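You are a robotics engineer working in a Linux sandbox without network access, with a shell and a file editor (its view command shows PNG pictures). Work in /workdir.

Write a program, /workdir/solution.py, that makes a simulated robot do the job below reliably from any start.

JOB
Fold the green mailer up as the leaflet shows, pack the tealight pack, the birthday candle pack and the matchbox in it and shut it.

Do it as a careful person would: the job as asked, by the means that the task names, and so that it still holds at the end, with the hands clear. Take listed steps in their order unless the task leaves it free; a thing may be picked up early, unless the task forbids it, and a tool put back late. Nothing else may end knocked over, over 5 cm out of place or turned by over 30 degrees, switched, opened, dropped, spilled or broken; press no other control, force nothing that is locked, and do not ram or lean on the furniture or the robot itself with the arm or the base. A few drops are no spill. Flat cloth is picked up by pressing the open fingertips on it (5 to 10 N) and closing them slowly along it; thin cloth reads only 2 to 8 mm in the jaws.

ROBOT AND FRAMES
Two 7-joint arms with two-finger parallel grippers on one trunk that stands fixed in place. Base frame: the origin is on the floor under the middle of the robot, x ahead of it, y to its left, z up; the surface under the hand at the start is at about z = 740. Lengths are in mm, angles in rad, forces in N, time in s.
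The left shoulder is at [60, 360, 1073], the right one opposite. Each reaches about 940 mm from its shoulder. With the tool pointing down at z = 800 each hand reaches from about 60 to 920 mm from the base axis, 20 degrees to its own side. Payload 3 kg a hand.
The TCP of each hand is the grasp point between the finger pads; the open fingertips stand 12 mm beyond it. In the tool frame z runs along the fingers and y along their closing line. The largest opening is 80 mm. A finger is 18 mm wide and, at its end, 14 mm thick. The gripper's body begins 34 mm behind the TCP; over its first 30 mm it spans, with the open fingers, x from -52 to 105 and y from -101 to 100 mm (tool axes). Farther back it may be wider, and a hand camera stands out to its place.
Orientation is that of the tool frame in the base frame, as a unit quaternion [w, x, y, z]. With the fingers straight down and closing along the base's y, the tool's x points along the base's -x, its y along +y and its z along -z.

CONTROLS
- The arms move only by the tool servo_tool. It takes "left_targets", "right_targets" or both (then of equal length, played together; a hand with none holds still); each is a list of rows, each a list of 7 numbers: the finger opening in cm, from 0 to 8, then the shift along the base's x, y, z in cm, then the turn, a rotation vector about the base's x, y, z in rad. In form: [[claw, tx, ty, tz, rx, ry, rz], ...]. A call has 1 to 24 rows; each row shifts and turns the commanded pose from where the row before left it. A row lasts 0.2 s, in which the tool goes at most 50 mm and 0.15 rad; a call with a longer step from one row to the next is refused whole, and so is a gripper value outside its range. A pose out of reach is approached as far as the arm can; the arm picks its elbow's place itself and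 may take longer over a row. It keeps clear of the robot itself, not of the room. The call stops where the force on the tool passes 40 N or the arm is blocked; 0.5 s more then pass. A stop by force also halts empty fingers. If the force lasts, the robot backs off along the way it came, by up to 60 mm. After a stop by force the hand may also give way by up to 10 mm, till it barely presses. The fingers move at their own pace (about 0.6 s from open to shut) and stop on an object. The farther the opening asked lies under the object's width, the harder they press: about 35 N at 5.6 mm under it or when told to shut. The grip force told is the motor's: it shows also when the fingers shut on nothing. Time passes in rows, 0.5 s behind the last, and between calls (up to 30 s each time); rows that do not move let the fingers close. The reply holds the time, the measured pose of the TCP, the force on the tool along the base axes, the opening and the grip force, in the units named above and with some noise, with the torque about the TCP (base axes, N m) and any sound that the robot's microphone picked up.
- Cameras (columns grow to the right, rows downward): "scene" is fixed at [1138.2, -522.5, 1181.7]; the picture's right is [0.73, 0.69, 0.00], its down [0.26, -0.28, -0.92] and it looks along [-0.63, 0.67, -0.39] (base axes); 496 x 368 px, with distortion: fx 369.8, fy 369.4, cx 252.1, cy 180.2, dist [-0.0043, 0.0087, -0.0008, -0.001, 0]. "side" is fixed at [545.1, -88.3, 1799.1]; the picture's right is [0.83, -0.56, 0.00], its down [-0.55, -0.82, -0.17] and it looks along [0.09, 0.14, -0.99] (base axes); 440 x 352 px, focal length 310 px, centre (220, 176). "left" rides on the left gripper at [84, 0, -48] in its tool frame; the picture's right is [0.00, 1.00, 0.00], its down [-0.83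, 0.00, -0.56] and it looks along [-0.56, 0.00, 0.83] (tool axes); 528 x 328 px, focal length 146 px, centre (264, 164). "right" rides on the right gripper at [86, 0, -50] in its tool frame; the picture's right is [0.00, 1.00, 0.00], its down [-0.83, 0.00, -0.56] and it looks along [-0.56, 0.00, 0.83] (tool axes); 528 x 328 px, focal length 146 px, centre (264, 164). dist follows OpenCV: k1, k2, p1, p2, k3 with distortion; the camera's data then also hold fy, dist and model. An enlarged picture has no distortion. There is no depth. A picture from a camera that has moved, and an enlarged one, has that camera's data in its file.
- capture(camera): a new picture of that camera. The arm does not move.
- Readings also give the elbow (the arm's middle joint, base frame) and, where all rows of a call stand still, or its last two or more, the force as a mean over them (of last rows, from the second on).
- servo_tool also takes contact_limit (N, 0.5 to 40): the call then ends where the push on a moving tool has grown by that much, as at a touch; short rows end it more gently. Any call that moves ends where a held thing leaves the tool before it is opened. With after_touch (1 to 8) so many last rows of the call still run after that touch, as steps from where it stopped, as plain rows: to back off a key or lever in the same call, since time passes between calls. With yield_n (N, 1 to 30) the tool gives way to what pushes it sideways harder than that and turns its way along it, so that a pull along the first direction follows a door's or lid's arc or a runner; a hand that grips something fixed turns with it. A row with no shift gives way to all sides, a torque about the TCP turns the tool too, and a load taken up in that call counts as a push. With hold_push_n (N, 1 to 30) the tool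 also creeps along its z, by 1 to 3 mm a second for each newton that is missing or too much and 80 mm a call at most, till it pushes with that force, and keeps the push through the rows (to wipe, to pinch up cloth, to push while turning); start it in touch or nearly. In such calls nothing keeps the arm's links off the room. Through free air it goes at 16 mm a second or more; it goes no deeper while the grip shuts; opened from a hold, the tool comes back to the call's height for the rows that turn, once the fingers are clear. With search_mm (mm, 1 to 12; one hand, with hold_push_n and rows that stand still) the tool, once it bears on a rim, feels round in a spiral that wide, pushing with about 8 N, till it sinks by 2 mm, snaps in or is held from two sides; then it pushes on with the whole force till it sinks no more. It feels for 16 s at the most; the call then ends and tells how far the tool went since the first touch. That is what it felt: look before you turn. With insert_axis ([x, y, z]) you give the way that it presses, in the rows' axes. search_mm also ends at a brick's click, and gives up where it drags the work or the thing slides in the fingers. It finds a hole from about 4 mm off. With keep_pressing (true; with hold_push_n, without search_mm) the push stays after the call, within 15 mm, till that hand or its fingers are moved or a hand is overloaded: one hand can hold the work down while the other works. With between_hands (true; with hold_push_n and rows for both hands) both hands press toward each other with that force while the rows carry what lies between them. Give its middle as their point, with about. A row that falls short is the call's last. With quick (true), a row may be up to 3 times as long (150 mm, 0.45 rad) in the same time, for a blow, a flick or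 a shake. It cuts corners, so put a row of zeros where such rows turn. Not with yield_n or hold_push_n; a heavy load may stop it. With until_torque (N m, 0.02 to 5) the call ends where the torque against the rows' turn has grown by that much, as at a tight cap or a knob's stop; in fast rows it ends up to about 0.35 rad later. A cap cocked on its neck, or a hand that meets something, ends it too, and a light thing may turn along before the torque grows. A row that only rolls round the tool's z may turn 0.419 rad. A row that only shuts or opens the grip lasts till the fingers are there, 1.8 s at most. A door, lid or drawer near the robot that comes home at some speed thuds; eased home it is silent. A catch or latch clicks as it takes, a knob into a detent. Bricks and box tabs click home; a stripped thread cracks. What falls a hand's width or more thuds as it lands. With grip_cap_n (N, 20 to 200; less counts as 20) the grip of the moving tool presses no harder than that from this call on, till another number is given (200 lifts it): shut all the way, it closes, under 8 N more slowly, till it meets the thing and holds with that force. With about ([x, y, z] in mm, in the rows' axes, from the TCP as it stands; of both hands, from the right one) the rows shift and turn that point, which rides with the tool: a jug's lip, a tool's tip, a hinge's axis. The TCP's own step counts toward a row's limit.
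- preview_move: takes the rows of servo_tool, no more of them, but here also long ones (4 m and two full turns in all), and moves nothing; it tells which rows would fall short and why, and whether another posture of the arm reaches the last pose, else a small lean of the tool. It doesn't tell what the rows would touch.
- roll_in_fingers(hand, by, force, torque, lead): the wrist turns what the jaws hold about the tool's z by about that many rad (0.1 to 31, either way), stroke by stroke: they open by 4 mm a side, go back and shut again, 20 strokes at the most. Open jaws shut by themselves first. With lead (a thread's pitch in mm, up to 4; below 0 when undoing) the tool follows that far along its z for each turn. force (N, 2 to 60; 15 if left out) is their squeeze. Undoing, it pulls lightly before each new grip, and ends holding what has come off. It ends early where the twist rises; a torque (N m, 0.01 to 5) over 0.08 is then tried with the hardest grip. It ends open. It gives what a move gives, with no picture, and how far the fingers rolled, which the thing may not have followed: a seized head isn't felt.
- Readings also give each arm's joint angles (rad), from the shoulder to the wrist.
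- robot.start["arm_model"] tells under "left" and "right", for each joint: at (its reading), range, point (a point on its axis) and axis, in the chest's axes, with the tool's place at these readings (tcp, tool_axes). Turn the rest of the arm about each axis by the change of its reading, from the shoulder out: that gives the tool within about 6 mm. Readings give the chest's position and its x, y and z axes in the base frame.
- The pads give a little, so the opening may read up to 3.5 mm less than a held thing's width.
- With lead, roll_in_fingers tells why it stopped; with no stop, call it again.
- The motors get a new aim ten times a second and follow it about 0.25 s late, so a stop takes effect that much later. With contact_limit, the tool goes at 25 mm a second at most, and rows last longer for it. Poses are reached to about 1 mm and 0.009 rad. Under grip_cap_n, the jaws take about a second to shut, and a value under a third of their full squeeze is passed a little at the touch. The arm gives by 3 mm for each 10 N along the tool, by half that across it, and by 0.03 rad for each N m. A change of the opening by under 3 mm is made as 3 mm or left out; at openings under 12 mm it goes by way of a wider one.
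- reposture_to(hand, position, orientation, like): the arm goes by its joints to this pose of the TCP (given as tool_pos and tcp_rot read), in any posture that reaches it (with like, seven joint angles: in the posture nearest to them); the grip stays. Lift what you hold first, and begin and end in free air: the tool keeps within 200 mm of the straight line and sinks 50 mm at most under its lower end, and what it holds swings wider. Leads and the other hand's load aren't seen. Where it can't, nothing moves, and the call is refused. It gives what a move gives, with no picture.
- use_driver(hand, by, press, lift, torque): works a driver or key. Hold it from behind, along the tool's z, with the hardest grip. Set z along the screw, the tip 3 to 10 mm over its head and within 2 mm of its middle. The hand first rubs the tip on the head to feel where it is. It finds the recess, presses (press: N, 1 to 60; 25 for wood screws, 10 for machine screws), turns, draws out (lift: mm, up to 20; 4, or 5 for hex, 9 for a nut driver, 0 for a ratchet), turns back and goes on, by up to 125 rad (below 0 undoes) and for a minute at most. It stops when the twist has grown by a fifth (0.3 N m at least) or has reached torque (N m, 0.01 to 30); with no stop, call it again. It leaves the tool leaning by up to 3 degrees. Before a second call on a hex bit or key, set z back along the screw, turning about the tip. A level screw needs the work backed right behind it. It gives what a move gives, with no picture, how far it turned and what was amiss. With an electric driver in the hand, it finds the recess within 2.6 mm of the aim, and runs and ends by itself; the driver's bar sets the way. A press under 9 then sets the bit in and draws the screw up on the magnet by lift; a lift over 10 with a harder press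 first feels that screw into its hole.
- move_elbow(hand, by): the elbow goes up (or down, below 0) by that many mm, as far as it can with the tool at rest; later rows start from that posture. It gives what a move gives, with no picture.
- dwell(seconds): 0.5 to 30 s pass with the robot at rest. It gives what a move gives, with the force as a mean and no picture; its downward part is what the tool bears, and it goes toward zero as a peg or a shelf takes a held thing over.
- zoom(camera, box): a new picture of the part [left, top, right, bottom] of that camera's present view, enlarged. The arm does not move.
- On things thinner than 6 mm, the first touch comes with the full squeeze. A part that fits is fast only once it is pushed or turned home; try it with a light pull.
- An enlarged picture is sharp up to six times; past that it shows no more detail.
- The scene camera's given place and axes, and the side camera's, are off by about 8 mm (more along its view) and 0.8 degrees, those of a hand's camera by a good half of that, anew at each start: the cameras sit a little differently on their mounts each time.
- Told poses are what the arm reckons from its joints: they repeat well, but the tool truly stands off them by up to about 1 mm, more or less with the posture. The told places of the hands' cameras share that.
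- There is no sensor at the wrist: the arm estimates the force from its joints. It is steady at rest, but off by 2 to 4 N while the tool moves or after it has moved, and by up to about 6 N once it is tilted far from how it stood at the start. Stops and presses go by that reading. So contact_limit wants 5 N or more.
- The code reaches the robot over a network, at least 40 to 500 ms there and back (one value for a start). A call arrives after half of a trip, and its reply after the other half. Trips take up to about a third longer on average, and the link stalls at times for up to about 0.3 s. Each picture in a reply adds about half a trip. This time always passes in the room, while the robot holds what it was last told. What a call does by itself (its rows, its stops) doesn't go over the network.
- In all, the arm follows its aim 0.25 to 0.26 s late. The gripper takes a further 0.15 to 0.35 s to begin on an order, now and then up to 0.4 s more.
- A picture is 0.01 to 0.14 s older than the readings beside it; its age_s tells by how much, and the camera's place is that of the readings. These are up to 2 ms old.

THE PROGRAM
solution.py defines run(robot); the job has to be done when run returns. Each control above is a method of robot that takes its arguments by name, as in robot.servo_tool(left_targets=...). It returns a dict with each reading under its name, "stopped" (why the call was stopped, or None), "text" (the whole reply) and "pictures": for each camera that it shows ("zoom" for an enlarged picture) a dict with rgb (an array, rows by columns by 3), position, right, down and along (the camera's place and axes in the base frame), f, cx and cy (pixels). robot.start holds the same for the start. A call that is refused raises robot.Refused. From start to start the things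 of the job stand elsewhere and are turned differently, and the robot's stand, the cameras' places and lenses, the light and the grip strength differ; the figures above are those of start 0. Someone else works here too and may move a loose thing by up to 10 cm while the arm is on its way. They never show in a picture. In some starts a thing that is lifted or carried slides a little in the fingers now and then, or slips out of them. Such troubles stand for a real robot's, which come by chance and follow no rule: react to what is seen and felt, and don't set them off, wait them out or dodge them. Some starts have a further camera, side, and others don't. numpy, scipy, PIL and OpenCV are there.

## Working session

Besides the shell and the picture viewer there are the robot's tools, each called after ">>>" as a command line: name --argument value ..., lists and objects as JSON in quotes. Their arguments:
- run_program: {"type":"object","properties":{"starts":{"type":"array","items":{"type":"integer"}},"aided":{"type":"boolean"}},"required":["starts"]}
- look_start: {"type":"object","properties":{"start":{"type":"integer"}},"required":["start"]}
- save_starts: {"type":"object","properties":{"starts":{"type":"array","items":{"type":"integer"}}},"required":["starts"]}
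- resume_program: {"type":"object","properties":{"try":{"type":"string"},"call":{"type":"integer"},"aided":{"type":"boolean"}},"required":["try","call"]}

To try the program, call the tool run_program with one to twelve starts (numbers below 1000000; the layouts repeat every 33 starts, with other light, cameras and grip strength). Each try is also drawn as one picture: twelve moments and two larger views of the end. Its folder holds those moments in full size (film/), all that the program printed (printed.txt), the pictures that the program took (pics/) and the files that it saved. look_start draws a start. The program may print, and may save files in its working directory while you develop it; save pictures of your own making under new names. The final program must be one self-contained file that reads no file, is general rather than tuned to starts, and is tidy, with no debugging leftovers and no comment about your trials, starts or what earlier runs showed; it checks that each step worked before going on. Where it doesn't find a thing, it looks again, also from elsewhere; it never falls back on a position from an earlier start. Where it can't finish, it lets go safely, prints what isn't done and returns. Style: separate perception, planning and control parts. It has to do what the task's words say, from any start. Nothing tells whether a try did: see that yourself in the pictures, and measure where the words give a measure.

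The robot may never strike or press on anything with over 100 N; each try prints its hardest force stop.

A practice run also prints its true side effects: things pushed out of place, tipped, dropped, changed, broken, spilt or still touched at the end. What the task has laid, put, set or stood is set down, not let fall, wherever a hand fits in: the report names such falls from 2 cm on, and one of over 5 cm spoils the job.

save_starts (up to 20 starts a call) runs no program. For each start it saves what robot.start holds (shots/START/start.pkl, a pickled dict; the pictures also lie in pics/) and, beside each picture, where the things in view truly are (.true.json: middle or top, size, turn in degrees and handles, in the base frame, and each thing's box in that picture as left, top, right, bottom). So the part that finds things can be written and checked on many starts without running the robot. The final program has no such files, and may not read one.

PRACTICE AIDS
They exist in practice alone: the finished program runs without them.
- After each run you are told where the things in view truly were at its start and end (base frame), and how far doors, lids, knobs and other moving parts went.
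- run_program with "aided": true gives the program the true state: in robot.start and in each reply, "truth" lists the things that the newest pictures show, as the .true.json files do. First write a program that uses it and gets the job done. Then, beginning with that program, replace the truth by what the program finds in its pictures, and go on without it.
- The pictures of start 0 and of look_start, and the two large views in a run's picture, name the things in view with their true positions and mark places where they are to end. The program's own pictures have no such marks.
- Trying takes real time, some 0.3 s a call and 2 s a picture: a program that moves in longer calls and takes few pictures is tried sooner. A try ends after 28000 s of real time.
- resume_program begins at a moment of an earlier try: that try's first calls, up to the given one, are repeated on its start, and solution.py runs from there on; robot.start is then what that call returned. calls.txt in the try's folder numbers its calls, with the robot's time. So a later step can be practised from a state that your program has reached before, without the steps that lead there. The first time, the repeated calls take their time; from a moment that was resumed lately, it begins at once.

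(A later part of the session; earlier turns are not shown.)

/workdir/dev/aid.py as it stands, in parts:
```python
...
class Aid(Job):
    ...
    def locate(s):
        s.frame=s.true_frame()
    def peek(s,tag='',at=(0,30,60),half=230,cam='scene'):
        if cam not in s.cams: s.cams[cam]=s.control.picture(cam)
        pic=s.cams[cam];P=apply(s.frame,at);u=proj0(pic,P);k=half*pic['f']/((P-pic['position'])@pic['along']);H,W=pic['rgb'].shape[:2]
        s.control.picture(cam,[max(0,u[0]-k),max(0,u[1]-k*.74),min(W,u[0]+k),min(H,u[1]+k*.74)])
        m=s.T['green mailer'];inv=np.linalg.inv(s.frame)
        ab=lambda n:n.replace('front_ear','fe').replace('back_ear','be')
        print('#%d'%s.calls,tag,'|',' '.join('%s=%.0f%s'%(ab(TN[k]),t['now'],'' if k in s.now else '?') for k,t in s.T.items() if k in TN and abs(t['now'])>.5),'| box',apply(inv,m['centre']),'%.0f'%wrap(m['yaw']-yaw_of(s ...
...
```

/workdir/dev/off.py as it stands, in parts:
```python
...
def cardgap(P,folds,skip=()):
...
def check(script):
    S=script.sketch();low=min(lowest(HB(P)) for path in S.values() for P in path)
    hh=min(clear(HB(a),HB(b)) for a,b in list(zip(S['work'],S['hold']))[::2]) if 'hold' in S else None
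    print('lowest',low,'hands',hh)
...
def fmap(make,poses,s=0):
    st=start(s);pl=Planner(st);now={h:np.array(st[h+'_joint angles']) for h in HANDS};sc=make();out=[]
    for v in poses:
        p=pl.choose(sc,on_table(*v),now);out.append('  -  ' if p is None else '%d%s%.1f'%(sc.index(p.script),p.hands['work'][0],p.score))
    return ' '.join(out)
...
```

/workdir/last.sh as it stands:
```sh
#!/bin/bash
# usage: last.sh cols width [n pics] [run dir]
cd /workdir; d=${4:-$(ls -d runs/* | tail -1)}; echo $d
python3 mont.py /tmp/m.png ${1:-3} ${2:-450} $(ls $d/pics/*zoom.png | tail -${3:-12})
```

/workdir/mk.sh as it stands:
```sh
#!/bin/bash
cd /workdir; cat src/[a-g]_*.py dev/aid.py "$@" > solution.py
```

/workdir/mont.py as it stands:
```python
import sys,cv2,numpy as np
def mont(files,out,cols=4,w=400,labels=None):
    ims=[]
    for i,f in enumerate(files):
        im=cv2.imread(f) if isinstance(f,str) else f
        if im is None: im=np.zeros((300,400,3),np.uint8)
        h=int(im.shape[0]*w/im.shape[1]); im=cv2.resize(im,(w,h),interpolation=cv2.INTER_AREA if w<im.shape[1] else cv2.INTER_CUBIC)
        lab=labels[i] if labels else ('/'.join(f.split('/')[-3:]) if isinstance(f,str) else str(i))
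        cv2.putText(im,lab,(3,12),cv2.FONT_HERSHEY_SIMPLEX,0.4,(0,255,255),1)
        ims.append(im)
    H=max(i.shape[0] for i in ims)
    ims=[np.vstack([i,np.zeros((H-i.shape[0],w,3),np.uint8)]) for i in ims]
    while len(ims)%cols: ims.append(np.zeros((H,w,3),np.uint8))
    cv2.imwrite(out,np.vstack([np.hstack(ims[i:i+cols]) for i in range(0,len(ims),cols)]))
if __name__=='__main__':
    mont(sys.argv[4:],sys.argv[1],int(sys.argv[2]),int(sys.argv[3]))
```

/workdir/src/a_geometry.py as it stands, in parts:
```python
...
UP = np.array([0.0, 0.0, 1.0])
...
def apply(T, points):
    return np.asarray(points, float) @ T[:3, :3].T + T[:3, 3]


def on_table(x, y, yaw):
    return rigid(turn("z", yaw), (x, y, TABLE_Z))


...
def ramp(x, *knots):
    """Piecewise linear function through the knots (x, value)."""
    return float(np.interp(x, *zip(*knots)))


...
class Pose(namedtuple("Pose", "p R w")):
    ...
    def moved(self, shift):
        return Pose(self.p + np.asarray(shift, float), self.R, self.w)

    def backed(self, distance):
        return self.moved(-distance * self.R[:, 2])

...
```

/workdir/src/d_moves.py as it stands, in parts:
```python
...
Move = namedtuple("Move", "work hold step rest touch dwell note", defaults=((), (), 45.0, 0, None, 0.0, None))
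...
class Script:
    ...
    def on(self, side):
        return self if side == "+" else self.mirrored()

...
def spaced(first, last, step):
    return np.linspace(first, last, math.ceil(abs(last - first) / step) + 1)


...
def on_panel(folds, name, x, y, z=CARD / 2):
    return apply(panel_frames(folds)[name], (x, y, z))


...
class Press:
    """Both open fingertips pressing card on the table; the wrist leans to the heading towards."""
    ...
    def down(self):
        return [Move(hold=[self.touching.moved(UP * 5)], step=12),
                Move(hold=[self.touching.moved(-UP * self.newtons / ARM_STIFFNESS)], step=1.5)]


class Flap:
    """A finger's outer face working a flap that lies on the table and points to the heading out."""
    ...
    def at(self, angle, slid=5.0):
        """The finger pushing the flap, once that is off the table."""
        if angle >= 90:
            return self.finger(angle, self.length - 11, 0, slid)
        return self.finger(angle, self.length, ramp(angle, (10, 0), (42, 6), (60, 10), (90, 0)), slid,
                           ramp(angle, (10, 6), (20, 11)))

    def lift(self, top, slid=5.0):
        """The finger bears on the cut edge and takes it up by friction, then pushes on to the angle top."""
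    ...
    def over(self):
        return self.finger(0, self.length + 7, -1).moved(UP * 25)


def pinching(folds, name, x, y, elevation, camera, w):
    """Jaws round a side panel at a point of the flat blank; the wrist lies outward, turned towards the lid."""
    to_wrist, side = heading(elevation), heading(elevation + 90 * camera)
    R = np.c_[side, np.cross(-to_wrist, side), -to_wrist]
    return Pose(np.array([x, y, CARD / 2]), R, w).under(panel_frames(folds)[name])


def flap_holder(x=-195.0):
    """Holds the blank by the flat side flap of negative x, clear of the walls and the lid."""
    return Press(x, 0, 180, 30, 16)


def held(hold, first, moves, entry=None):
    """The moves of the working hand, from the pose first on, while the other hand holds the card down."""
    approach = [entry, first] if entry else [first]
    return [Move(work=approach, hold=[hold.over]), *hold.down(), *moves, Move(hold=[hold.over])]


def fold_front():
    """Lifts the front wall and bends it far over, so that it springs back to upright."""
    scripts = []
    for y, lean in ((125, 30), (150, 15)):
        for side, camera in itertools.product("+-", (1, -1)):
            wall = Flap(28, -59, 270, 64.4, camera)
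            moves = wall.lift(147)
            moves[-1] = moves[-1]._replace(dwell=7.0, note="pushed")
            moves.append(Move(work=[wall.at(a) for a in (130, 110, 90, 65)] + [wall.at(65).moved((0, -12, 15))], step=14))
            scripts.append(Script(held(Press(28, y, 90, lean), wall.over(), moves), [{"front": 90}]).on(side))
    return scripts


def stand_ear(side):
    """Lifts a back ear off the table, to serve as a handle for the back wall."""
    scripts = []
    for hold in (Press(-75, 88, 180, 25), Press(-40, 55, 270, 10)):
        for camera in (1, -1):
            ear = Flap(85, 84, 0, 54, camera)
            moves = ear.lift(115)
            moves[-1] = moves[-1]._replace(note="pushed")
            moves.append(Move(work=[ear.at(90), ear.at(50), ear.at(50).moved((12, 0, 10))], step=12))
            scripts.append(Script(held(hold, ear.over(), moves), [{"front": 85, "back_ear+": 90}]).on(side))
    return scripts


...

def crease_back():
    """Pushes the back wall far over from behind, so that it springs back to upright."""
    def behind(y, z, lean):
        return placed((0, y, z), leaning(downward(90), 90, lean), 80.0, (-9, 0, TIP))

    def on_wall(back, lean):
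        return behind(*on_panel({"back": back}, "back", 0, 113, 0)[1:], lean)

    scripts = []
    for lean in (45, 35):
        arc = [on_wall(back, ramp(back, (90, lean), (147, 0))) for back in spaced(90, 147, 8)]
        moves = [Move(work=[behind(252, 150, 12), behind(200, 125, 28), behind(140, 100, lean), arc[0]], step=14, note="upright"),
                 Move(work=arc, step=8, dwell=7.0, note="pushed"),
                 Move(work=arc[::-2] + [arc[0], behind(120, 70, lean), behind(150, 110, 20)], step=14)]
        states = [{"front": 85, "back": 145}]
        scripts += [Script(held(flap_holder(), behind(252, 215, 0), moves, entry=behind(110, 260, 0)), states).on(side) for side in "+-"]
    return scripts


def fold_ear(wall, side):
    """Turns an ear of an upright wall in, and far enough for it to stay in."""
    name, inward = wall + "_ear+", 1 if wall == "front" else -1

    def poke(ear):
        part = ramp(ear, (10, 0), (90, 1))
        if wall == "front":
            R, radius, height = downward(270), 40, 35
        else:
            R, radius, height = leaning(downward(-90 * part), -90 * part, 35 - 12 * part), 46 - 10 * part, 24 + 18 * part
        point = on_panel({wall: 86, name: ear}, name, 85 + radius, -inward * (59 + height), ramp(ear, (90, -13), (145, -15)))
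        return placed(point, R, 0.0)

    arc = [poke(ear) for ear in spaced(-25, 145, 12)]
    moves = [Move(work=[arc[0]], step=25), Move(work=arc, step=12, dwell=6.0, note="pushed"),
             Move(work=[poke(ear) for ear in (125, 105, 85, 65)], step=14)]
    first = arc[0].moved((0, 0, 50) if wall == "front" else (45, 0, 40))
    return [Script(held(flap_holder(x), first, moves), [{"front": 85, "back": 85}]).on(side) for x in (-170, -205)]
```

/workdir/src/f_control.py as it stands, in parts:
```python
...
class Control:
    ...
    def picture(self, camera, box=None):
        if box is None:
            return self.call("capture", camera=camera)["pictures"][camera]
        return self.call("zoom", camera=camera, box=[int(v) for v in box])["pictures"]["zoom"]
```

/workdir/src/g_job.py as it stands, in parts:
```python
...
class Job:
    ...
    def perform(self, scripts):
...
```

>>> run_program --starts '[8]' --aided true

```text
start 8: the program ran to its end; ended at 174 s after 89 calls; force stops 0; side effects: none; picture: runs/029_start8/film.png
truly, at the start (base frame, mm): green mailer middle [536.0, 137.0, 741.0], turned -71.0 degrees; tealight pack middle [744.0, -168.0, 749.0], turned 167.0 degrees; green mailer inside top [540.0, 139.0, 743.0], turned -71.0 degrees; birthday candle pack middle [743.0, -15.0, 748.0], turned 124.0 degrees; matchbox middle [812.0, 34.0, 748.0], turned 137.0 degrees; green mailer left back ear middle [586.0, 272.0, 741.0], turned to 0.0 degrees (shut 90.0, open 0.0); green mailer left wall top middle [486.0, 286.0, 741.0], turned to 0.0 degrees (shut 90.0, open 0.0); green mailer left outer wall middle [498.0, 252.0, 741.0], turned to -0.0 degrees (shut 90.0, open 0.0); green mailer left inner wall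 middle [475.0, 319.0, 741.0], turned to 0.0 degrees (shut 90.0, open 0.0); green mailer left lid wing middle [676.0, 292.0, 741.0], turned to 0.0 degrees (shut 90.0, open 0.0); green mailer back wall middle [623.0, 167.0, 741.0], turned to -0.0 degrees (shut 90.0, open 0.0); green mailer right inner wall middle [598.0, -45.0, 741.0], turned to 0.0 degrees (shut 90.0, open 0.0); green mailer left front ear middle [415.0, 214.0, 741.0], turned to -0.0 degrees (shut 90.0, open 0.0); green mailer right wall top middle [587.0, -11.0, 741.0], turned to 0.0 degrees (shut 90.0, open 0.0); green mailer lid middle [708.0, 196.0, 741.0], turned to -0.0 degrees (shut 90.0, open 0.0); green mailer right outer wall middle [575.0, 23.0, 741.0], turned to -0.0 degrees (shut 90.0, open 0.0)
truly, at the end (base frame, mm): green mailer middle [460.0, 57.0, 742.0], turned -51.0 degrees; tealight pack middle [744.0, -168.0, 749.0], turned 167.0 degrees; green mailer inside top [463.0, 60.0, 743.0], turned -51.0 degrees; birthday candle pack middle [743.0, -15.0, 748.0], turned 124.0 degrees; matchbox middle [812.0, 34.0, 748.0], turned 137.0 degrees; green mailer tuck flap middle [652.0, 211.0, 817.0], turned to 43.1 degrees (shut 90.0, open 0.0); green mailer lid middle [597.0, 167.0, 777.0], turned to -2.3 degrees (shut 90.0, open 0.0); green mailer right lid wing middle [661.0, 88.0, 777.0], turned to 0.1 degrees (shut 90.0, open 0.0); green mailer right front ear middle [480.0, -69.0, 773.0], turned to -0.7 degrees (shut 90.0, open 0.0); green mailer right back ear middle [598.0, 25.0, 752.0], turned to 1.3 degrees (shut 90.0, open 0.0); green mailer right wall top middle [557.0, -65.0, 742.0], turned to -0.2 degrees (shut 90.0, open 0.0); green mailer right inner wall middle [579.0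, -93.0, 742.0], turned to 0.2 degrees (shut 90.0, open 0.0); green mailer right outer wall middle [535.0, -37.0, 742.0], turned to 0.0 degrees (shut 90.0, open 0.0); green mailer left lid wing middle [535.0, 247.0, 777.0], turned to 0.0 degrees (shut 90.0, open 0.0); green mailer front wall middle [411.0, 18.0, 774.0], turned to 83.1 degrees (shut 90.0, open 0.0); green mailer back wall middle [530.0, 113.0, 752.0], turned to 18.1 degrees (shut 90.0, open 0.0)
truly, parts that move: green mailer left back ear turns from 90 (shut) to 0 (open) degrees: 0 at the start, 0 to 113.5 on the way, 19.4 at the end; green mailer left wall top turns from 90 (shut) to 0 (open) degrees: 0 at the start, 0 to 0 on the way, -0 at the end; green mailer left outer wall turns from 90 (shut) to 0 (open) degrees: -0 at the start, -0 to -0 on the way, 0 at the end; green mailer left inner wall turns from 90 (shut) to 0 (open) degrees: 0 at the start, 0 to 0 on the way, -0 at the end; green mailer left lid wing turns from 90 (shut) to 0 (open) degrees: 0 at the start, 0 to 0 on the way, 0 at the end; green mailer back wall turns from 90 (shut) to 0 (open) degrees: -0 at the start, -0 to 48.3 on the way, 18.1 at the end; green mailer right inner wall turns from 90 (shut) to 0 (open) degrees: 0 at the start, 0 to 0.2 on the way, 0.2 at the end; green mailer left front ear turns from 90 (shut) to 0 (open) degrees: -0 at the start, -13.7 to -0 on the way, -0.9 at the end
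plan (1, {'work': 'right', 'hold': 'left'}, 1.03) 0.5s
#14 caught | front=39 | box [-1.4  7.6  2. ] 0 0 | l[ 1.4 12.5  7.7] r[-0.2 -9.   2.1] w 79.9 79.0
#17 pushed | fe-=-14 fe+=-14 front=143 | box [-0.1  5.   1. ] 0 0 | l[-1.4  7.3 10.3] r[-0.4 -7.9  5.5] w 79.9 79.4
#21 F done | fe-=-1 fe+=-1 front=84 | box [-0.5  4.1  2. ] 0 0 | l[-0.6  2.2 -1.3] r[ 0.4 -0.7  0.6] w 79.9 79.9
plan (0, {'work': 'left', 'hold': 'right'}, 1.02) 0.2s
#36 caught | be-=41 fe-=-1? fe+=-1? front=84? | box [6.8 1.8 1. ] 0 0 | l[-7.1  1.4  7.2] r[ 4.4 -1.   9.2] w 79.1 79.9
#38 pushed | be-=113 fe-=-1? fe+=-1? front=84? | box [6.5 0.8 2. ] 0 0 | l[-1.9 -0.2  1.5] r[ 3.5 -1.6  9. ] w 79.9 79.9
#42 ear done | be-=58 fe-=-1 fe+=-1 front=84 | box [5.6 1.2 2. ] 0 0 | l[-2.1  2.6 -0.3] r[-1.8  0.6  0.1] w 79.9 79.9
plan (1, {'work': 'left', 'hold': 'right'}, 0.65) 0.3s
#55 gripped | be-=70 fe-=-1? fe+=-1 front=84? | box [-0.1  0.4  2. ] 0 0 | l[-1.5 -1.2 -0.2] r[-0.  -6.  14.4] w 2.8 79.9
#58 raised | be-=58 fe-=-1 fe+=-1 front=84? | box [-0.1  0.4  2. ] 0 0 | l[-0.5  3.1  2.2] r[-0.2 -1.3 12.9] w 2.8 79.9
#62 let go | be-=54 back=40 fe-=-1 fe+=-1 front=84? | box [-0.1  0.4  2. ] 0 0 | l[-1.   1.3  0.6] r[ 1.  -2.1 13.4] w 0.0 79.9
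#65 flattened | back=33 fe-=-1? fe+=-1 front=84? | box [-0.1  0.4  2. ] 0 0 | l[-1.2 -0.4  1.2] r[ 0.9 -1.6 13.1] w 0.0 79.9
#69 raise done | be-=18 back=33? fe-=-1 fe+=-1 front=84? | box [-0.1  0.4  2. ] 0 0 | l[-1.4 -0.3  0.3] r[-0.4 -0.8 -2.2] w 0.0 79.9
plan (3, {'work': 'left', 'hold': 'right'}, 0.63) 0.5s
#82 upright | be-=19 back=13 fe-=-1? lid=5 outer+=2 be+=1 tuck=18 fe+=-1 front=84? | box [ 43.6 -96.6   5. ] 17 2 | l[-9.9  9.6  3.2] r[ 4.1 -5.3 13.8] w 79.9 79.9
#85 pushed | be-=19 back=12 fe-=-1? lid=9 be+=1 tuck=94 fe+=-1 front=84? | box [  47.3 -107.4    1. ] 21 0 | l[-2.3  4.4  3. ] r[ 2.4 -3.1 13.9] w 79.9 79.9
#89 crease done | be-=19? back=18 fe-=-1? lid=-2 be+=1 tuck=43 fe+=-1 front=83 | box [  45.5 -103.6    2. ] 20 0 | l[-3.3  0.3 -3.3] r[-0.9 -1.4 -0.5] w 79.9 79.9
```

```bash
cd /workdir; ./last.sh 4 390 12
```

```text
runs/029_start8
```

View /tmp/m.png

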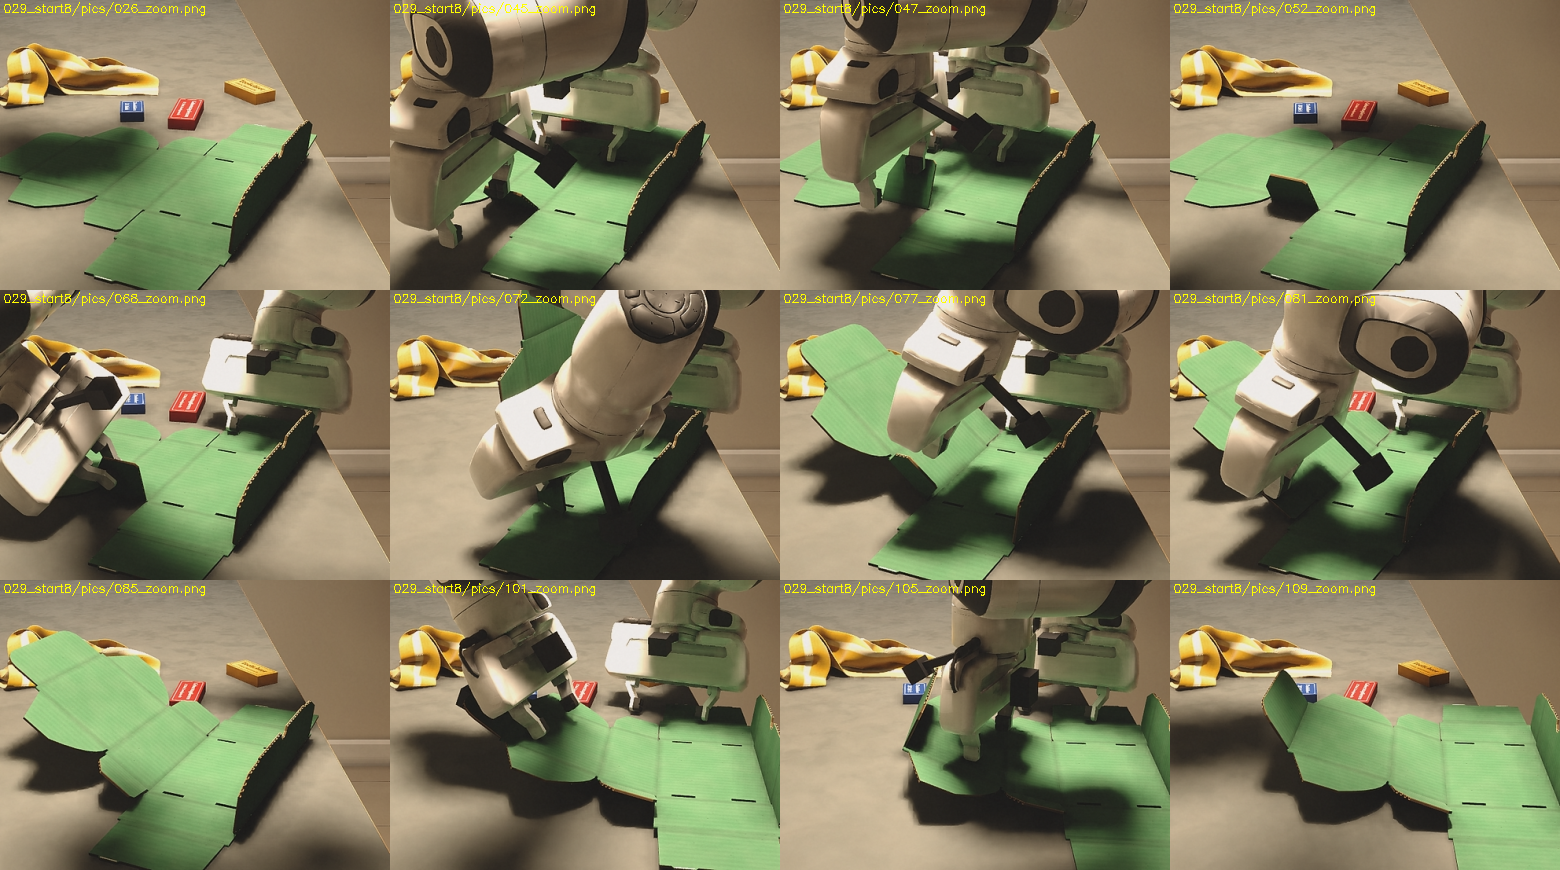

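```bash
cd /workdir; python3 - <<'E'
s=open('src/d_moves.py').read()
s=s.replace("def crease_back():","def crease_back(rest):")
s=s.replace('''    scripts = []
    for lean in (45, 35):
''','''    _, y, z = on_panel({"back": rest}, "tuck", 0, 297)
    scripts = []
    for lean in (45, 35):
''')
s=s.replace("Move(work=[behind(252, 150, 12), behind(200, 125, 28), behind(140, 100, lean), arc[0]], step=14, note=\"upright\"),",
"Move(work=[behind(y + 22, z - 36, 8), behind(y - 15, z - 36, 20), behind(190, 110, 30)], step=14, note=\"under\"),\n                 Move(work=[behind(140, 100, lean), arc[0]], step=14, note=\"upright\"),")
s=s.replace("behind(252, 215, 0), moves, entry=behind(110, 260, 0))","behind(y + 22, z + 30, 0), moves, entry=behind(110, 260, 0))")
open('src/d_moves.py','w').write(s)
s=open('dev/aid.py').read()
s=s.replace("        m=s.T['green mailer'];inv=","        seen=dict(s.now)\n        try: s.control.picture('side');seen.update(s.now)\n        except Failure: pass\n        s.now=seen\n        m=s.T['green mailer'];inv=")
open('dev/aid.py','w').write(s)
E
cat > dev/x3.py <<'E'
def main(j):
    j.locate();j.peek('start');j.perform(crease_back(j.tfolds['back']));j.peek('crease done')
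E
./mk.sh dev/x3.py; sed -n 66,72p runs/029_start8/calls.txt | cut -c1-120
```

```text
66 125.9 s servo_tool
67 126.9 s servo_tool
68 129.6 s servo_tool
69 129.9 s zoom
70 130.3 s capture
71 130.7 s capture
72 133.2 s reposture_to
```

>>> resume_program --try "029_start8" --call 69 --aided true

```text
start 8: the program crashed; ended at 132 s after 5 calls; force stops 0; side effects: none; picture: runs/030_start8/film.png
truly, at the start (base frame, mm): green mailer middle [536.0, 137.0, 741.0], turned -71.0 degrees; tealight pack middle [744.0, -168.0, 749.0], turned 167.0 degrees; green mailer inside top [540.0, 139.0, 743.0], turned -71.0 degrees; birthday candle pack middle [743.0, -15.0, 748.0], turned 124.0 degrees; matchbox middle [812.0, 34.0, 748.0], turned 137.0 degrees; green mailer left back ear middle [586.0, 272.0, 741.0], turned to 0.0 degrees (shut 90.0, open 0.0); green mailer left wall top middle [486.0, 286.0, 741.0], turned to 0.0 degrees (shut 90.0, open 0.0); green mailer left outer wall middle [498.0, 252.0, 741.0], turned to -0.0 degrees (shut 90.0, open 0.0); green mailer left inner wall middle [475.0, 319.0, 741.0], turned to 0.0 degrees (shut 90.0, open 0.0); green mailer left lid wing middle [676.0, 292.0, 741.0], turned to 0.0 degrees (shut 90.0, open 0.0); green mailer back wall middle [623.0, 167.0, 741.0], turned to -0.0 degrees (shut 90.0, open 0.0); green mailer right inner wall middle [598.0, -45.0, 741.0], turned to 0.0 degrees (shut 90.0, open 0.0); green mailer left front ear middle [415.0, 214.0, 741.0], turned to -0.0 degrees (shut 90.0, open 0.0); green mailer right wall top middle [587.0, -11.0, 741.0], turned to 0.0 degrees (shut 90.0, open 0.0); green mailer lid middle [708.0, 196.0, 741.0], turned to -0.0 degrees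 (shut 90.0, open 0.0); green mailer right outer wall middle [575.0, 23.0, 741.0], turned to -0.0 degrees (shut 90.0, open 0.0)
truly, at the end (base frame, mm): green mailer middle [543.0, 134.0, 742.0], turned -71.0 degrees; tealight pack middle [744.0, -168.0, 749.0], turned 167.0 degrees; green mailer inside top [547.0, 135.0, 743.0], turned -71.0 degrees; birthday candle pack middle [743.0, -15.0, 748.0], turned 124.0 degrees; matchbox middle [812.0, 34.0, 748.0], turned 137.0 degrees; green mailer left lid wing middle [663.0, 283.0, 808.0], turned to 0.0 degrees (shut 90.0, open 0.0); green mailer right front ear middle [521.0, 8.0, 772.0], turned to -0.9 degrees (shut 90.0, open 0.0); green mailer left back ear middle [583.0, 264.0, 765.0], turned to 18.4 degrees (shut 90.0, open 0.0); green mailer right lid wing middle [730.0, 92.0, 808.0], turned to 0.1 degrees (shut 90.0, open 0.0); green mailer tuck flap middle [764.0, 211.0, 855.0], turned to 0.0 degrees (shut 90.0, open 0.0); green mailer lid middle [696.0, 187.0, 808.0], turned to -0.0 degrees (shut 90.0, open 0.0); green mailer left front ear middle [447.0, 218.0, 772.0], turned to -0.9 degrees (shut 90.0, open 0.0); green mailer right back ear middle [660.0, 57.0, 758.0], turned to 0.0 degrees (shut 90.0, open 0.0); green mailer right wall top middle [595.0, -14.0, 742.0], turned to 0.3 degrees (shut 90.0, open 0.0); green mailer right outer wall middle [583.0, 20.0, 741.0], turned to -0.0 degrees (shut 90.0, open 0.0); green mailer right inner wall middle [607.0, -48.0, 742.0], turned to -0.0 degrees (shut 90.0, open 0.0)
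truly, parts that move: green mailer left back ear turns from 90 (shut) to 0 (open) degrees: 0 at the start, 0 to 113.5 on the way, 18.4 at the end; green mailer left wall top turns from 90 (shut) to 0 (open) degrees: 0 at the start, 0 to 0 on the way, -0 at the end; green mailer left outer wall turns from 90 (shut) to 0 (open) degrees: -0 at the start, -0 to -0 on the way, 0 at the end; green mailer left inner wall turns from 90 (shut) to 0 (open) degrees: 0 at the start, 0 to 0 on the way, -0 at the end; green mailer left lid wing turns from 90 (shut) to 0 (open) degrees: 0 at the start, 0 to 0 on the way, 0 at the end; green mailer back wall turns from 90 (shut) to 0 (open) degrees: -0 at the start, -0 to 48.3 on the way, 32.9 at the end; green mailer right inner wall turns from 90 (shut) to 0 (open) degrees: 0 at the start, 0 to 0 on the way, -0 at the end; green mailer left front ear turns from 90 (shut) to 0 (open) degrees: -0 at the start, -13.7 to -0 on the way, -0.9 at the end
#5 start | fe+=-1 be-=18 fe-=-1 | box [-0.3 -0.   2. ] -0 0 | l[-2.1  0.4  0.5] r[-0.2 -0.7 -2.3] w 0.0 79.9
Traceback (most recent call last):
  File "solution.py", line 862, in run
    try: main(j)
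         ~~~~^^^
  File "solution.py", line 865, in main
    j.locate();j.peek('start');j.perform(crease_back(j.tfolds['back']));j.peek('crease done')
                                                     ~~~~~~~~^^^^^^^^
KeyError: 'back'
```

```bash
cd /workdir; python3 - <<'E'
s=open('dev/aid.py').read()
s=s.replace("        s.now=seen\n","""        s.now=seen
        if 'lid' in seen and 'back wall' not in seen and 'green mailer' in s.T:
            m=s.T['green mailer'];P=apply(np.linalg.inv(on_table(*m['centre'][:2],m['yaw'])),seen['lid']['pivot'])
            s.tfolds['back']=math.degrees(math.atan2(P[2]-1.5,P[1]-59));s.T['back wall']=seen['back wall']={'now':s.tfolds['back']}
""")
open('dev/aid.py','w').write(s)
E
./mk.sh dev/x3.py
```

```text
(no output)
```

>>> resume_program --try "029_start8" --call 69 --aided true

```text
start 8: the program ran to its end; ended at 133 s after 7 calls; force stops 0; side effects: none; picture: runs/031_start8/film.png
truly, at the start (base frame, mm): green mailer middle [536.0, 137.0, 741.0], turned -71.0 degrees; tealight pack middle [744.0, -168.0, 749.0], turned 167.0 degrees; green mailer inside top [540.0, 139.0, 743.0], turned -71.0 degrees; birthday candle pack middle [743.0, -15.0, 748.0], turned 124.0 degrees; matchbox middle [812.0, 34.0, 748.0], turned 137.0 degrees; green mailer left back ear middle [586.0, 272.0, 741.0], turned to 0.0 degrees (shut 90.0, open 0.0); green mailer left wall top middle [486.0, 286.0, 741.0], turned to 0.0 degrees (shut 90.0, open 0.0); green mailer left outer wall middle [498.0, 252.0, 741.0], turned to -0.0 degrees (shut 90.0, open 0.0); green mailer left inner wall middle [475.0, 319.0, 741.0], turned to 0.0 degrees (shut 90.0, open 0.0); green mailer left lid wing middle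 [676.0, 292.0, 741.0], turned to 0.0 degrees (shut 90.0, open 0.0); green mailer back wall middle [623.0, 167.0, 741.0], turned to -0.0 degrees (shut 90.0, open 0.0); green mailer right inner wall middle [598.0, -45.0, 741.0], turned to 0.0 degrees (shut 90.0, open 0.0); green mailer left front ear middle [415.0, 214.0, 741.0], turned to -0.0 degrees (shut 90.0, open 0.0); green mailer right wall top middle [587.0, -11.0, 741.0], turned to 0.0 degrees (shut 90.0, open 0.0); green mailer lid middle [708.0, 196.0, 741.0], turned to -0.0 degrees (shut 90.0, open 0.0); green mailer right outer wall middle [575.0, 23.0, 741.0], turned to -0.0 degrees (shut 90.0, open 0.0)
truly, at the end (base frame, mm): green mailer middle [543.0, 134.0, 742.0], turned -71.0 degrees; tealight pack middle [744.0, -168.0, 749.0], turned 167.0 degrees; green mailer inside top [547.0, 135.0, 743.0], turned -71.0 degrees; birthday candle pack middle [743.0, -15.0, 748.0], turned 124.0 degrees; matchbox middle [812.0, 34.0, 748.0], turned 137.0 degrees; green mailer left lid wing middle [663.0, 283.0, 808.0], turned to 0.0 degrees (shut 90.0, open 0.0); green mailer right front ear middle [521.0, 8.0, 772.0], turned to -0.9 degrees (shut 90.0, open 0.0); green mailer left back ear middle [583.0, 264.0, 765.0], turned to 18.4 degrees (shut 90.0, open 0.0); green mailer right lid wing middle [730.0, 92.0, 808.0], turned to 0.1 degrees (shut 90.0, open 0.0); green mailer tuck flap middle [764.0, 211.0, 855.0], turned to 0.0 degrees (shut 90.0, open 0.0); green mailer lid middle [696.0, 187.0, 808.0], turned to -0.0 degrees (shut 90.0, open 0.0); green mailer left front ear middle [447.0, 218.0, 772.0], turned to -0.9 degrees (shut 90.0, open 0.0); green mailer right back ear middle [660.0, 57.0,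 758.0], turned to 0.0 degrees (shut 90.0, open 0.0); green mailer right wall top middle [595.0, -14.0, 742.0], turned to 0.3 degrees (shut 90.0, open 0.0); green mailer right outer wall middle [583.0, 20.0, 741.0], turned to -0.0 degrees (shut 90.0, open 0.0); green mailer right inner wall middle [607.0, -48.0, 742.0], turned to -0.0 degrees (shut 90.0, open 0.0)
truly, parts that move: green mailer left back ear turns from 90 (shut) to 0 (open) degrees: 0 at the start, 0 to 18.4 on the way, 18.4 at the end; green mailer left wall top turns from 90 (shut) to 0 (open) degrees: 0 at the start, 0 to 0 on the way, 0 at the end; green mailer left outer wall turns from 90 (shut) to 0 (open) degrees: -0 at the start, -0 to -0 on the way, -0 at the end; green mailer left inner wall turns from 90 (shut) to 0 (open) degrees: 0 at the start, 0 to 0 on the way, 0 at the end; green mailer left lid wing turns from 90 (shut) to 0 (open) degrees: 0 at the start, 0 to 0 on the way, 0 at the end; green mailer back wall turns from 90 (shut) to 0 (open) degrees: -0 at the start, -0 to -0 on the way, -0 at the end; green mailer right inner wall turns from 90 (shut) to 0 (open) degrees: 0 at the start, 0 to 0 on the way, -0 at the end; green mailer left front ear turns from 90 (shut) to 0 (open) degrees: -0 at the start, -0.9 to -0 on the way, -0.9 at the end
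#5 start | fe+=-1 be-=18 fe-=-1 back=33 | box [-0.3 -0.   2. ] -0 0 | l[-2.1  0.4  0.5] r[-0.2 -0.7 -2.3] w 0.0 79.9
plan None 0.3s
FAILURE the arms cannot reach
#7 failed | fe+=-1 be-=18 fe-=-1 back=33 | box [-0.3 -0.   2. ] -0 0 | l[-2.1  0.4  0.5] r[-0.2 -0.7 -2.3] w 0.0 79.9
```

```bash
cd /workdir; python3 - <<'E'
s=open('src/d_moves.py').read()
a=s.index('def stand_ear');b=s.index('def fold_ear')
open('dev/old_ear.py','w').write(s[a:b])
s=s[:a]+'''def stand_wing(side):
    """Lifts a wing of the lid off the table, to serve as a handle for the back wall."""
    scripts = []
    for hold in (Press(-50, 185, 225, 38), Press(-60, 200, 180, 38), Press(-50, 170, 270, 38)):
        for camera in (1, -1):
            wing = Flap(77, 202, 0, 53.8, camera)
            moves = wing.lift(125)
            moves[-1] = moves[-1]._replace(note="pushed")
            moves.append(Move(work=[wing.at(90), wing.at(50), wing.at(50).moved((12, 0, 10))], step=12))
            scripts.append(Script(held(hold, wing.over(), moves), [{"front": 85, "wing+": 90}]).on(side))
    return scripts


def fold_back(side):
    """Swings the back wall far over by the lid's wing; the lid is bent back, so that it stays out of the way."""
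    def grip(back, lid, wing, w=0.0):
        return pinching({"back": back, "lid": lid, "wing+": wing}, "wing+", 115, 200, elevation, camera, w)

    def swung(back):
        lid = ramp(back, (0, 0), (30, -10), (90, -32), (147, -47))
        return grip(back, lid, ramp(back, (0, 74), (40, 60), (100, 30))).moved(-UP * ramp(back, (30, 0), (70, 2)))

    scripts = []
    for elevation, camera, x in itertools.product((30, 15), (-1, 1), (-150, -195)):
        if camera == 1 and elevation > 20:
            continue
        moves = [Move(work=[grip(0, 0, 72, 50)], step=12), Move(work=[swung(0)], rest=5, note="gripped"),
                 Move(work=[swung(back) for back in spaced(0, 90, 8)], step=12, note="upright"),
                 Move(work=[swung(back) for back in spaced(90, 147, 8)], step=10, dwell=7.0, note="pushed"),
                 Move(work=[grip(back, ramp(back, (86, -25), (147, -47)), 30) for back in spaced(140, 86, 10)], step=12),
                 Move(work=[grip(86, -25, 30, 50)], rest=4, note="let go"),
                 Move(work=[grip(86, -25, 30, 50).backed(50)], step=15)]
        script = Script(held(flap_holder(x), grip(0, 0, 72, 50).backed(45), moves), [{"front": 85}])
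        scripts.append(script.on(side))
    return scripts


'''+s[b:]
open('src/d_moves.py','w').write(s)
E
cat > /tmp/t.py <<'E'
exec(open('/workdir/dev/off.py').read())
PS=[(565,136,-64),(524,130,-62),(536,137,-71),(520,230,-66),(570,260,-65),(600,200,-65),(600,100,-75),(480,-170,-112),(520,0,-90)]
for n,m in(('wing-',lambda:stand_wing('-')),('wing+',lambda:stand_wing('+')),('back-',lambda:fold_back('-')),('back+',lambda:fold_back('+'))):
    print('%-7s'%n,fmap(m,PS))
for sc in stand_wing('+')+fold_back('+')[::2]: check(sc)
E
python3 /tmp/t.py
cat > dev/x3.py <<'E'
def main(j):
    j.locate();j.perform(stand_wing('-'));j.peek('wing done')
    j.locate();j.perform(fold_back('-'));j.peek('back done')
E
./mk.sh dev/x3.py
```

```text
wing-   4l0.6 4l0.6 0l0.7   -     -     -   4l0.7   -   0l1.0
wing+     -     -     -     -     -     -     -   0r0.9 0r1.0
back-   3l0.7 3l0.3 0l0.9 0l1.0 2l1.0 2l1.0 2l1.0   -   2l1.0
back+     -     -     -     -     -     -     -   1r0.6 2r1.0
lowest (8.1, 'blk') hands (2.6, 'palm2', 'cam')
lowest (8.1, 'blk') hands (2.6, 'palm2', 'cam')
lowest (8.1, 'blk') hands (8.1, 'palm2', 'cam')
lowest (8.1, 'blk') hands (8.1, 'palm2', 'cam')
lowest (8.1, 'blk') hands (25.4, 'palm', 'palm2')
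lowest (8.1, 'blk') hands (25.4, 'palm', 'palm2')
lowest (12.0, 'fin+') hands (161.8, 'palm', 'cam')
lowest (4.1, 'cam') hands (155.0, 'palm', 'cam')
lowest (12.0, 'fin+') hands (155.0, 'palm', 'cam')
```

>>> resume_program --try "029_start8" --call 21 --aided true

```text
start 8: the program ran to its end; ended at 119 s after 46 calls; force stops 1, the hardest at 42 N; side effects: parcel left dust is still touched; parcel right side is still touched; parcel right roll is still touched; picture: runs/032_start8/film.png
truly, at the start (base frame, mm): green mailer middle [536.0, 137.0, 741.0], turned -71.0 degrees; tealight pack middle [744.0, -168.0, 749.0], turned 167.0 degrees; green mailer inside top [540.0, 139.0, 743.0], turned -71.0 degrees; birthday candle pack middle [743.0, -15.0, 748.0], turned 124.0 degrees; matchbox middle [812.0, 34.0, 748.0], turned 137.0 degrees; green mailer left back ear middle [586.0, 272.0, 741.0], turned to 0.0 degrees (shut 90.0, open 0.0); green mailer left wall top middle [486.0, 286.0, 741.0], turned to 0.0 degrees (shut 90.0, open 0.0); green mailer left outer wall middle [498.0, 252.0, 741.0], turned to -0.0 degrees (shut 90.0, open 0.0); green mailer left inner wall middle [475.0, 319.0, 741.0], turned to 0.0 degrees (shut 90.0, open 0.0); green mailer left lid wing middle [676.0, 292.0, 741.0], turned to 0.0 degrees (shut 90.0, open 0.0); green mailer back wall middle [623.0, 167.0, 741.0], turned to -0.0 degrees (shut 90.0, open 0.0); green mailer right inner wall middle [598.0, -45.0, 741.0], turned to 0.0 degrees (shut 90.0, open 0.0); green mailer left front ear middle [415.0, 214.0, 741.0], turned to -0.0 degrees (shut 90.0, open 0.0); green mailer right wall top middle [587.0, -11.0, 741.0], turned to 0.0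 degrees (shut 90.0, open 0.0); green mailer lid middle [708.0, 196.0, 741.0], turned to -0.0 degrees (shut 90.0, open 0.0); green mailer right outer wall middle [575.0, 23.0, 741.0], turned to -0.0 degrees (shut 90.0, open 0.0)
truly, at the end (base frame, mm): green mailer middle [519.0, 127.0, 743.0], turned -64.0 degrees; tealight pack middle [744.0, -168.0, 749.0], turned 167.0 degrees; green mailer inside top [523.0, 129.0, 744.0], turned -64.0 degrees; birthday candle pack middle [743.0, -15.0, 748.0], turned 124.0 degrees; matchbox middle [812.0, 34.0, 748.0], turned 137.0 degrees; green mailer right wall top middle [588.0, -14.0, 742.0], turned to 2.1 degrees (shut 90.0, open 0.0); green mailer left lid wing middle [518.0, 239.0, 864.0], turned to 23.8 degrees (shut 90.0, open 0.0); green mailer right outer wall middle [572.0, 18.0, 743.0], turned to -3.4 degrees (shut 90.0, open 0.0); green mailer right inner wall middle [603.0, -45.0, 742.0], turned to 0.6 degrees (shut 90.0, open 0.0); green mailer right back ear middle [621.0, 53.0, 776.0], turned to 0.2 degrees (shut 90.0, open 0.0); green mailer right front ear middle [511.0, 0.0, 776.0], turned to -0.9 degrees (shut 90.0, open 0.0); green mailer left back ear middle [523.0, 253.0, 772.0], turned to 0.0 degrees (shut 90.0, open 0.0); green mailer lid middle [570.0, 154.0, 865.0], turned to 1.5 degrees (shut 90.0, open 0.0); green mailer right lid wing middle [614.0, 63.0, 867.0], turned to 0.0 degrees (shut 90.0, open 0.0); green mailer tuck flap middle [567.0, 154.0, 951.0], turned to 0.0 degrees (shut 90.0, open 0.0); green mailer left outer wall middle [466.0, 236.0, 741.0], turned to 0.9 degrees (shut 90.0, open 0.0)
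truly, parts that move: green mailer left back ear turns from 90 (shut) to 0 (open) degrees: 0 at the start, 0 to 0 on the way, 0 at the end; green mailer left wall top turns from 90 (shut) to 0 (open) degrees: 0 at the start, 0 to 0 on the way, -0 at the end; green mailer left outer wall turns from 90 (shut) to 0 (open) degrees: -0 at the start, -0 to 0.9 on the way, 0.9 at the end; green mailer left inner wall turns from 90 (shut) to 0 (open) degrees: 0 at the start, 0 to 0 on the way, -0 at the end; green mailer left lid wing turns from 90 (shut) to 0 (open) degrees: 0 at the start, 0 to 125.3 on the way, 23.8 at the end; green mailer back wall turns from 90 (shut) to 0 (open) degrees: -0 at the start, -0 to 65.8 on the way, 65.8 at the end; green mailer right inner wall turns from 90 (shut) to 0 (open) degrees: 0 at the start, 0 to 0.6 on the way, 0.6 at the end; green mailer left front ear turns from 90 (shut) to 0 (open) degrees: -0 at the start, -13.7 to -0 on the way, -0.9 at the end
plan (4, {'work': 'left', 'hold': 'right'}, 0.68) 0.9s
#16 caught | front=84? fe+=-1? fe-=-1? wing-=40 | box [2.4 1.2 2. ] -1 0 | l[-9.4  1.6  6.5] r[ 3.2 -0.8 13. ] w 78.7 79.8
#19 pushed | front=84? fe+=-1? fe-=-1? wing-=125 | box [2.4 1.2 2. ] -1 0 | l[-2.8 -0.4  0.3] r[ 2.3 -0.1 12.7] w 79.8 79.8
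#24 wing done | front=84 fe+=-1 fe-=-1? wing-=66 | box [1.1 0.6 2. ] 0 0 | l[-1.2 -0.4  0.7] r[-0.9 -2.4  0.8] w 79.9 79.9
plan (0, {'work': 'left', 'hold': 'right'}, 0.93) 0.2s
#39 gripped | front=84 fe+=-1 fe-=-1? wing-=74 | box [-0.1  0.1  1. ] 0 0 | l[-0.9  3.4  2.5] r[-0.1 -5.3 17.7] w 2.8 79.9
#43 upright | front=84? fe+=-1 back=66 lid=-5 fe-=-1? wing-=32 outer+=2 | box [ -0.4 -13.5   5. ] 5 2 | l[-4.6  7.5  2.8] r[ 1.7 -3.7 17. ] w 2.9 79.9
STOP stopped in row 14 (left hand): the force on the tool passed its limit at 42 N (the readings are from
FAILURE a move was stopped: stopped in row 14 (left hand): the force on the tool passed its limit at 42 N (the readings are from after the stop); the commanded pose is now the measured one
#46 failed | front=84? fe+=-1 back=90 lid=2 fe-=-1? wing-=24 outer+=-3 outer-=1 top+=2 inner+=1 | box [  3.3 -24.3   3. ] 7 1 | l[-0.9  1.8  8.5] r[0.3 0.2 5.4] w 2.9 79.9
```

```bash
cd /workdir; python3 - <<'E'
s=open('src/d_moves.py').read()
a=s.index('    def swung(back):');b=s.index('def fold_ear')
s=s[:a]+'''    def swung(back):
        lid = ramp(back, (0, 0), (30, -5), (105, -25), (147, -47))
        return grip(back, lid, ramp(back, (0, 74), (40, 60), (100, 30)))

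    scripts = []
    hold = base_holder(-20)
    for elevation, camera in ((30, -1), (15, -1), (15, 1)):
        moves = [Move(work=[grip(0, 0, 72, 50).backed(45)], hold=[hold.over]), *hold.down(),
                 Move(work=[grip(0, 0, 72, 50)], step=12), Move(work=[swung(0)], rest=5, note="gripped"),
                 Move(work=[swung(back) for back in spaced(0, 108, 8)], step=12, note="upright"),
                 Move(work=[swung(110).moved(-UP * 2)], rest=1),
                 Move(hold=[hold.over, hold.over.moved((0, 0, 50)), hold.over.moved((-40, -70, 110))], step=25, note="left"),
                 Move(work=[swung(back) for back in spaced(118, 147, 6)], step=8, dwell=7.0, note="pushed"),
                 Move(work=[grip(back, ramp(back, (86, -25), (147, -47)), 30) for back in spaced(140, 86, 10)], step=12),
                 Move(work=[grip(86, -25, 30, 50)], rest=4, note="let go"),
                 Move(work=[grip(86, -25, 30, 50).backed(50)], step=15)]
        scripts.append(Script(moves, [{"front": 85}]).on(side))
    return scripts


'''+s[b:]
s=s.replace('''def held(hold''','''def base_holder(x):
    """Holds the box by its base, close behind the front wall."""
    return Press(x, -28, 90, -6, 16)


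def held(hold''')
open('src/d_moves.py','w').write(s)
E
cat > /tmp/t.py <<'E'
exec(open('/workdir/dev/off.py').read())
PS=[(565,136,-64),(524,130,-62),(536,137,-71),(520,230,-66),(570,260,-65),(600,200,-65),(600,100,-75),(480,-170,-112),(520,0,-90)]
for n,m in(('back-',lambda:fold_back('-')),('back+',lambda:fold_back('+'))):
    print('%-7s'%n,fmap(m,PS))
for sc in fold_back('+'): check(sc)
print(cardgap(base_holder(-20).touching,{'front':84,'back':110,'lid':-25},('tip+','tip-','fin+','fin-')))
E
python3 /tmp/t.py
cat > dev/x3.py <<'E'
def main(j):
    j.locate();j.perform(fold_back('-'));j.peek('back done')
E
./mk.sh dev/x3.py; grep -n zoom runs/032_start8/calls.txt
```

```text
back-   1l0.7 1l0.3 0l0.9 0l1.0 1l1.0 1l1.0 1l1.0   -   1l1.0
back+     -     -     -     -     -     -     -   1r0.6 1r1.0
lowest (14.7, 'fin+') hands (12.6, 'palm', 'plug2')
lowest (6.1, 'cam') hands (14.8, 'palm', 'plug2')
lowest (14.7, 'fin+') hands (14.8, 'palm', 'plug2')
[(-6.6, 'lid', 'nose2'), (1.2, 'wing-', 'nose2'), (5.6, 'front', 'stalk')]
14:14 23.2 s zoom
17:17 34.9 s zoom
21:21 41.4 s zoom
36:36 71.6 s zoom
39:39 74.9 s zoom
44:44 82.2 s zoom
59:59 107.2 s zoom
63:63 114.5 s zoom
66:66 118.7 s zoom
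```

```bash
cd /workdir; sed -i 's/Press(x, -28, 90, -6, 16)/Press(x, -25, 90, -10, 16)/; s/(105, -25), (147, -47))$/(105, -28), (147, -47))/' src/d_moves.py; ./mk.sh dev/x3.py
```

```text
(no output)
```

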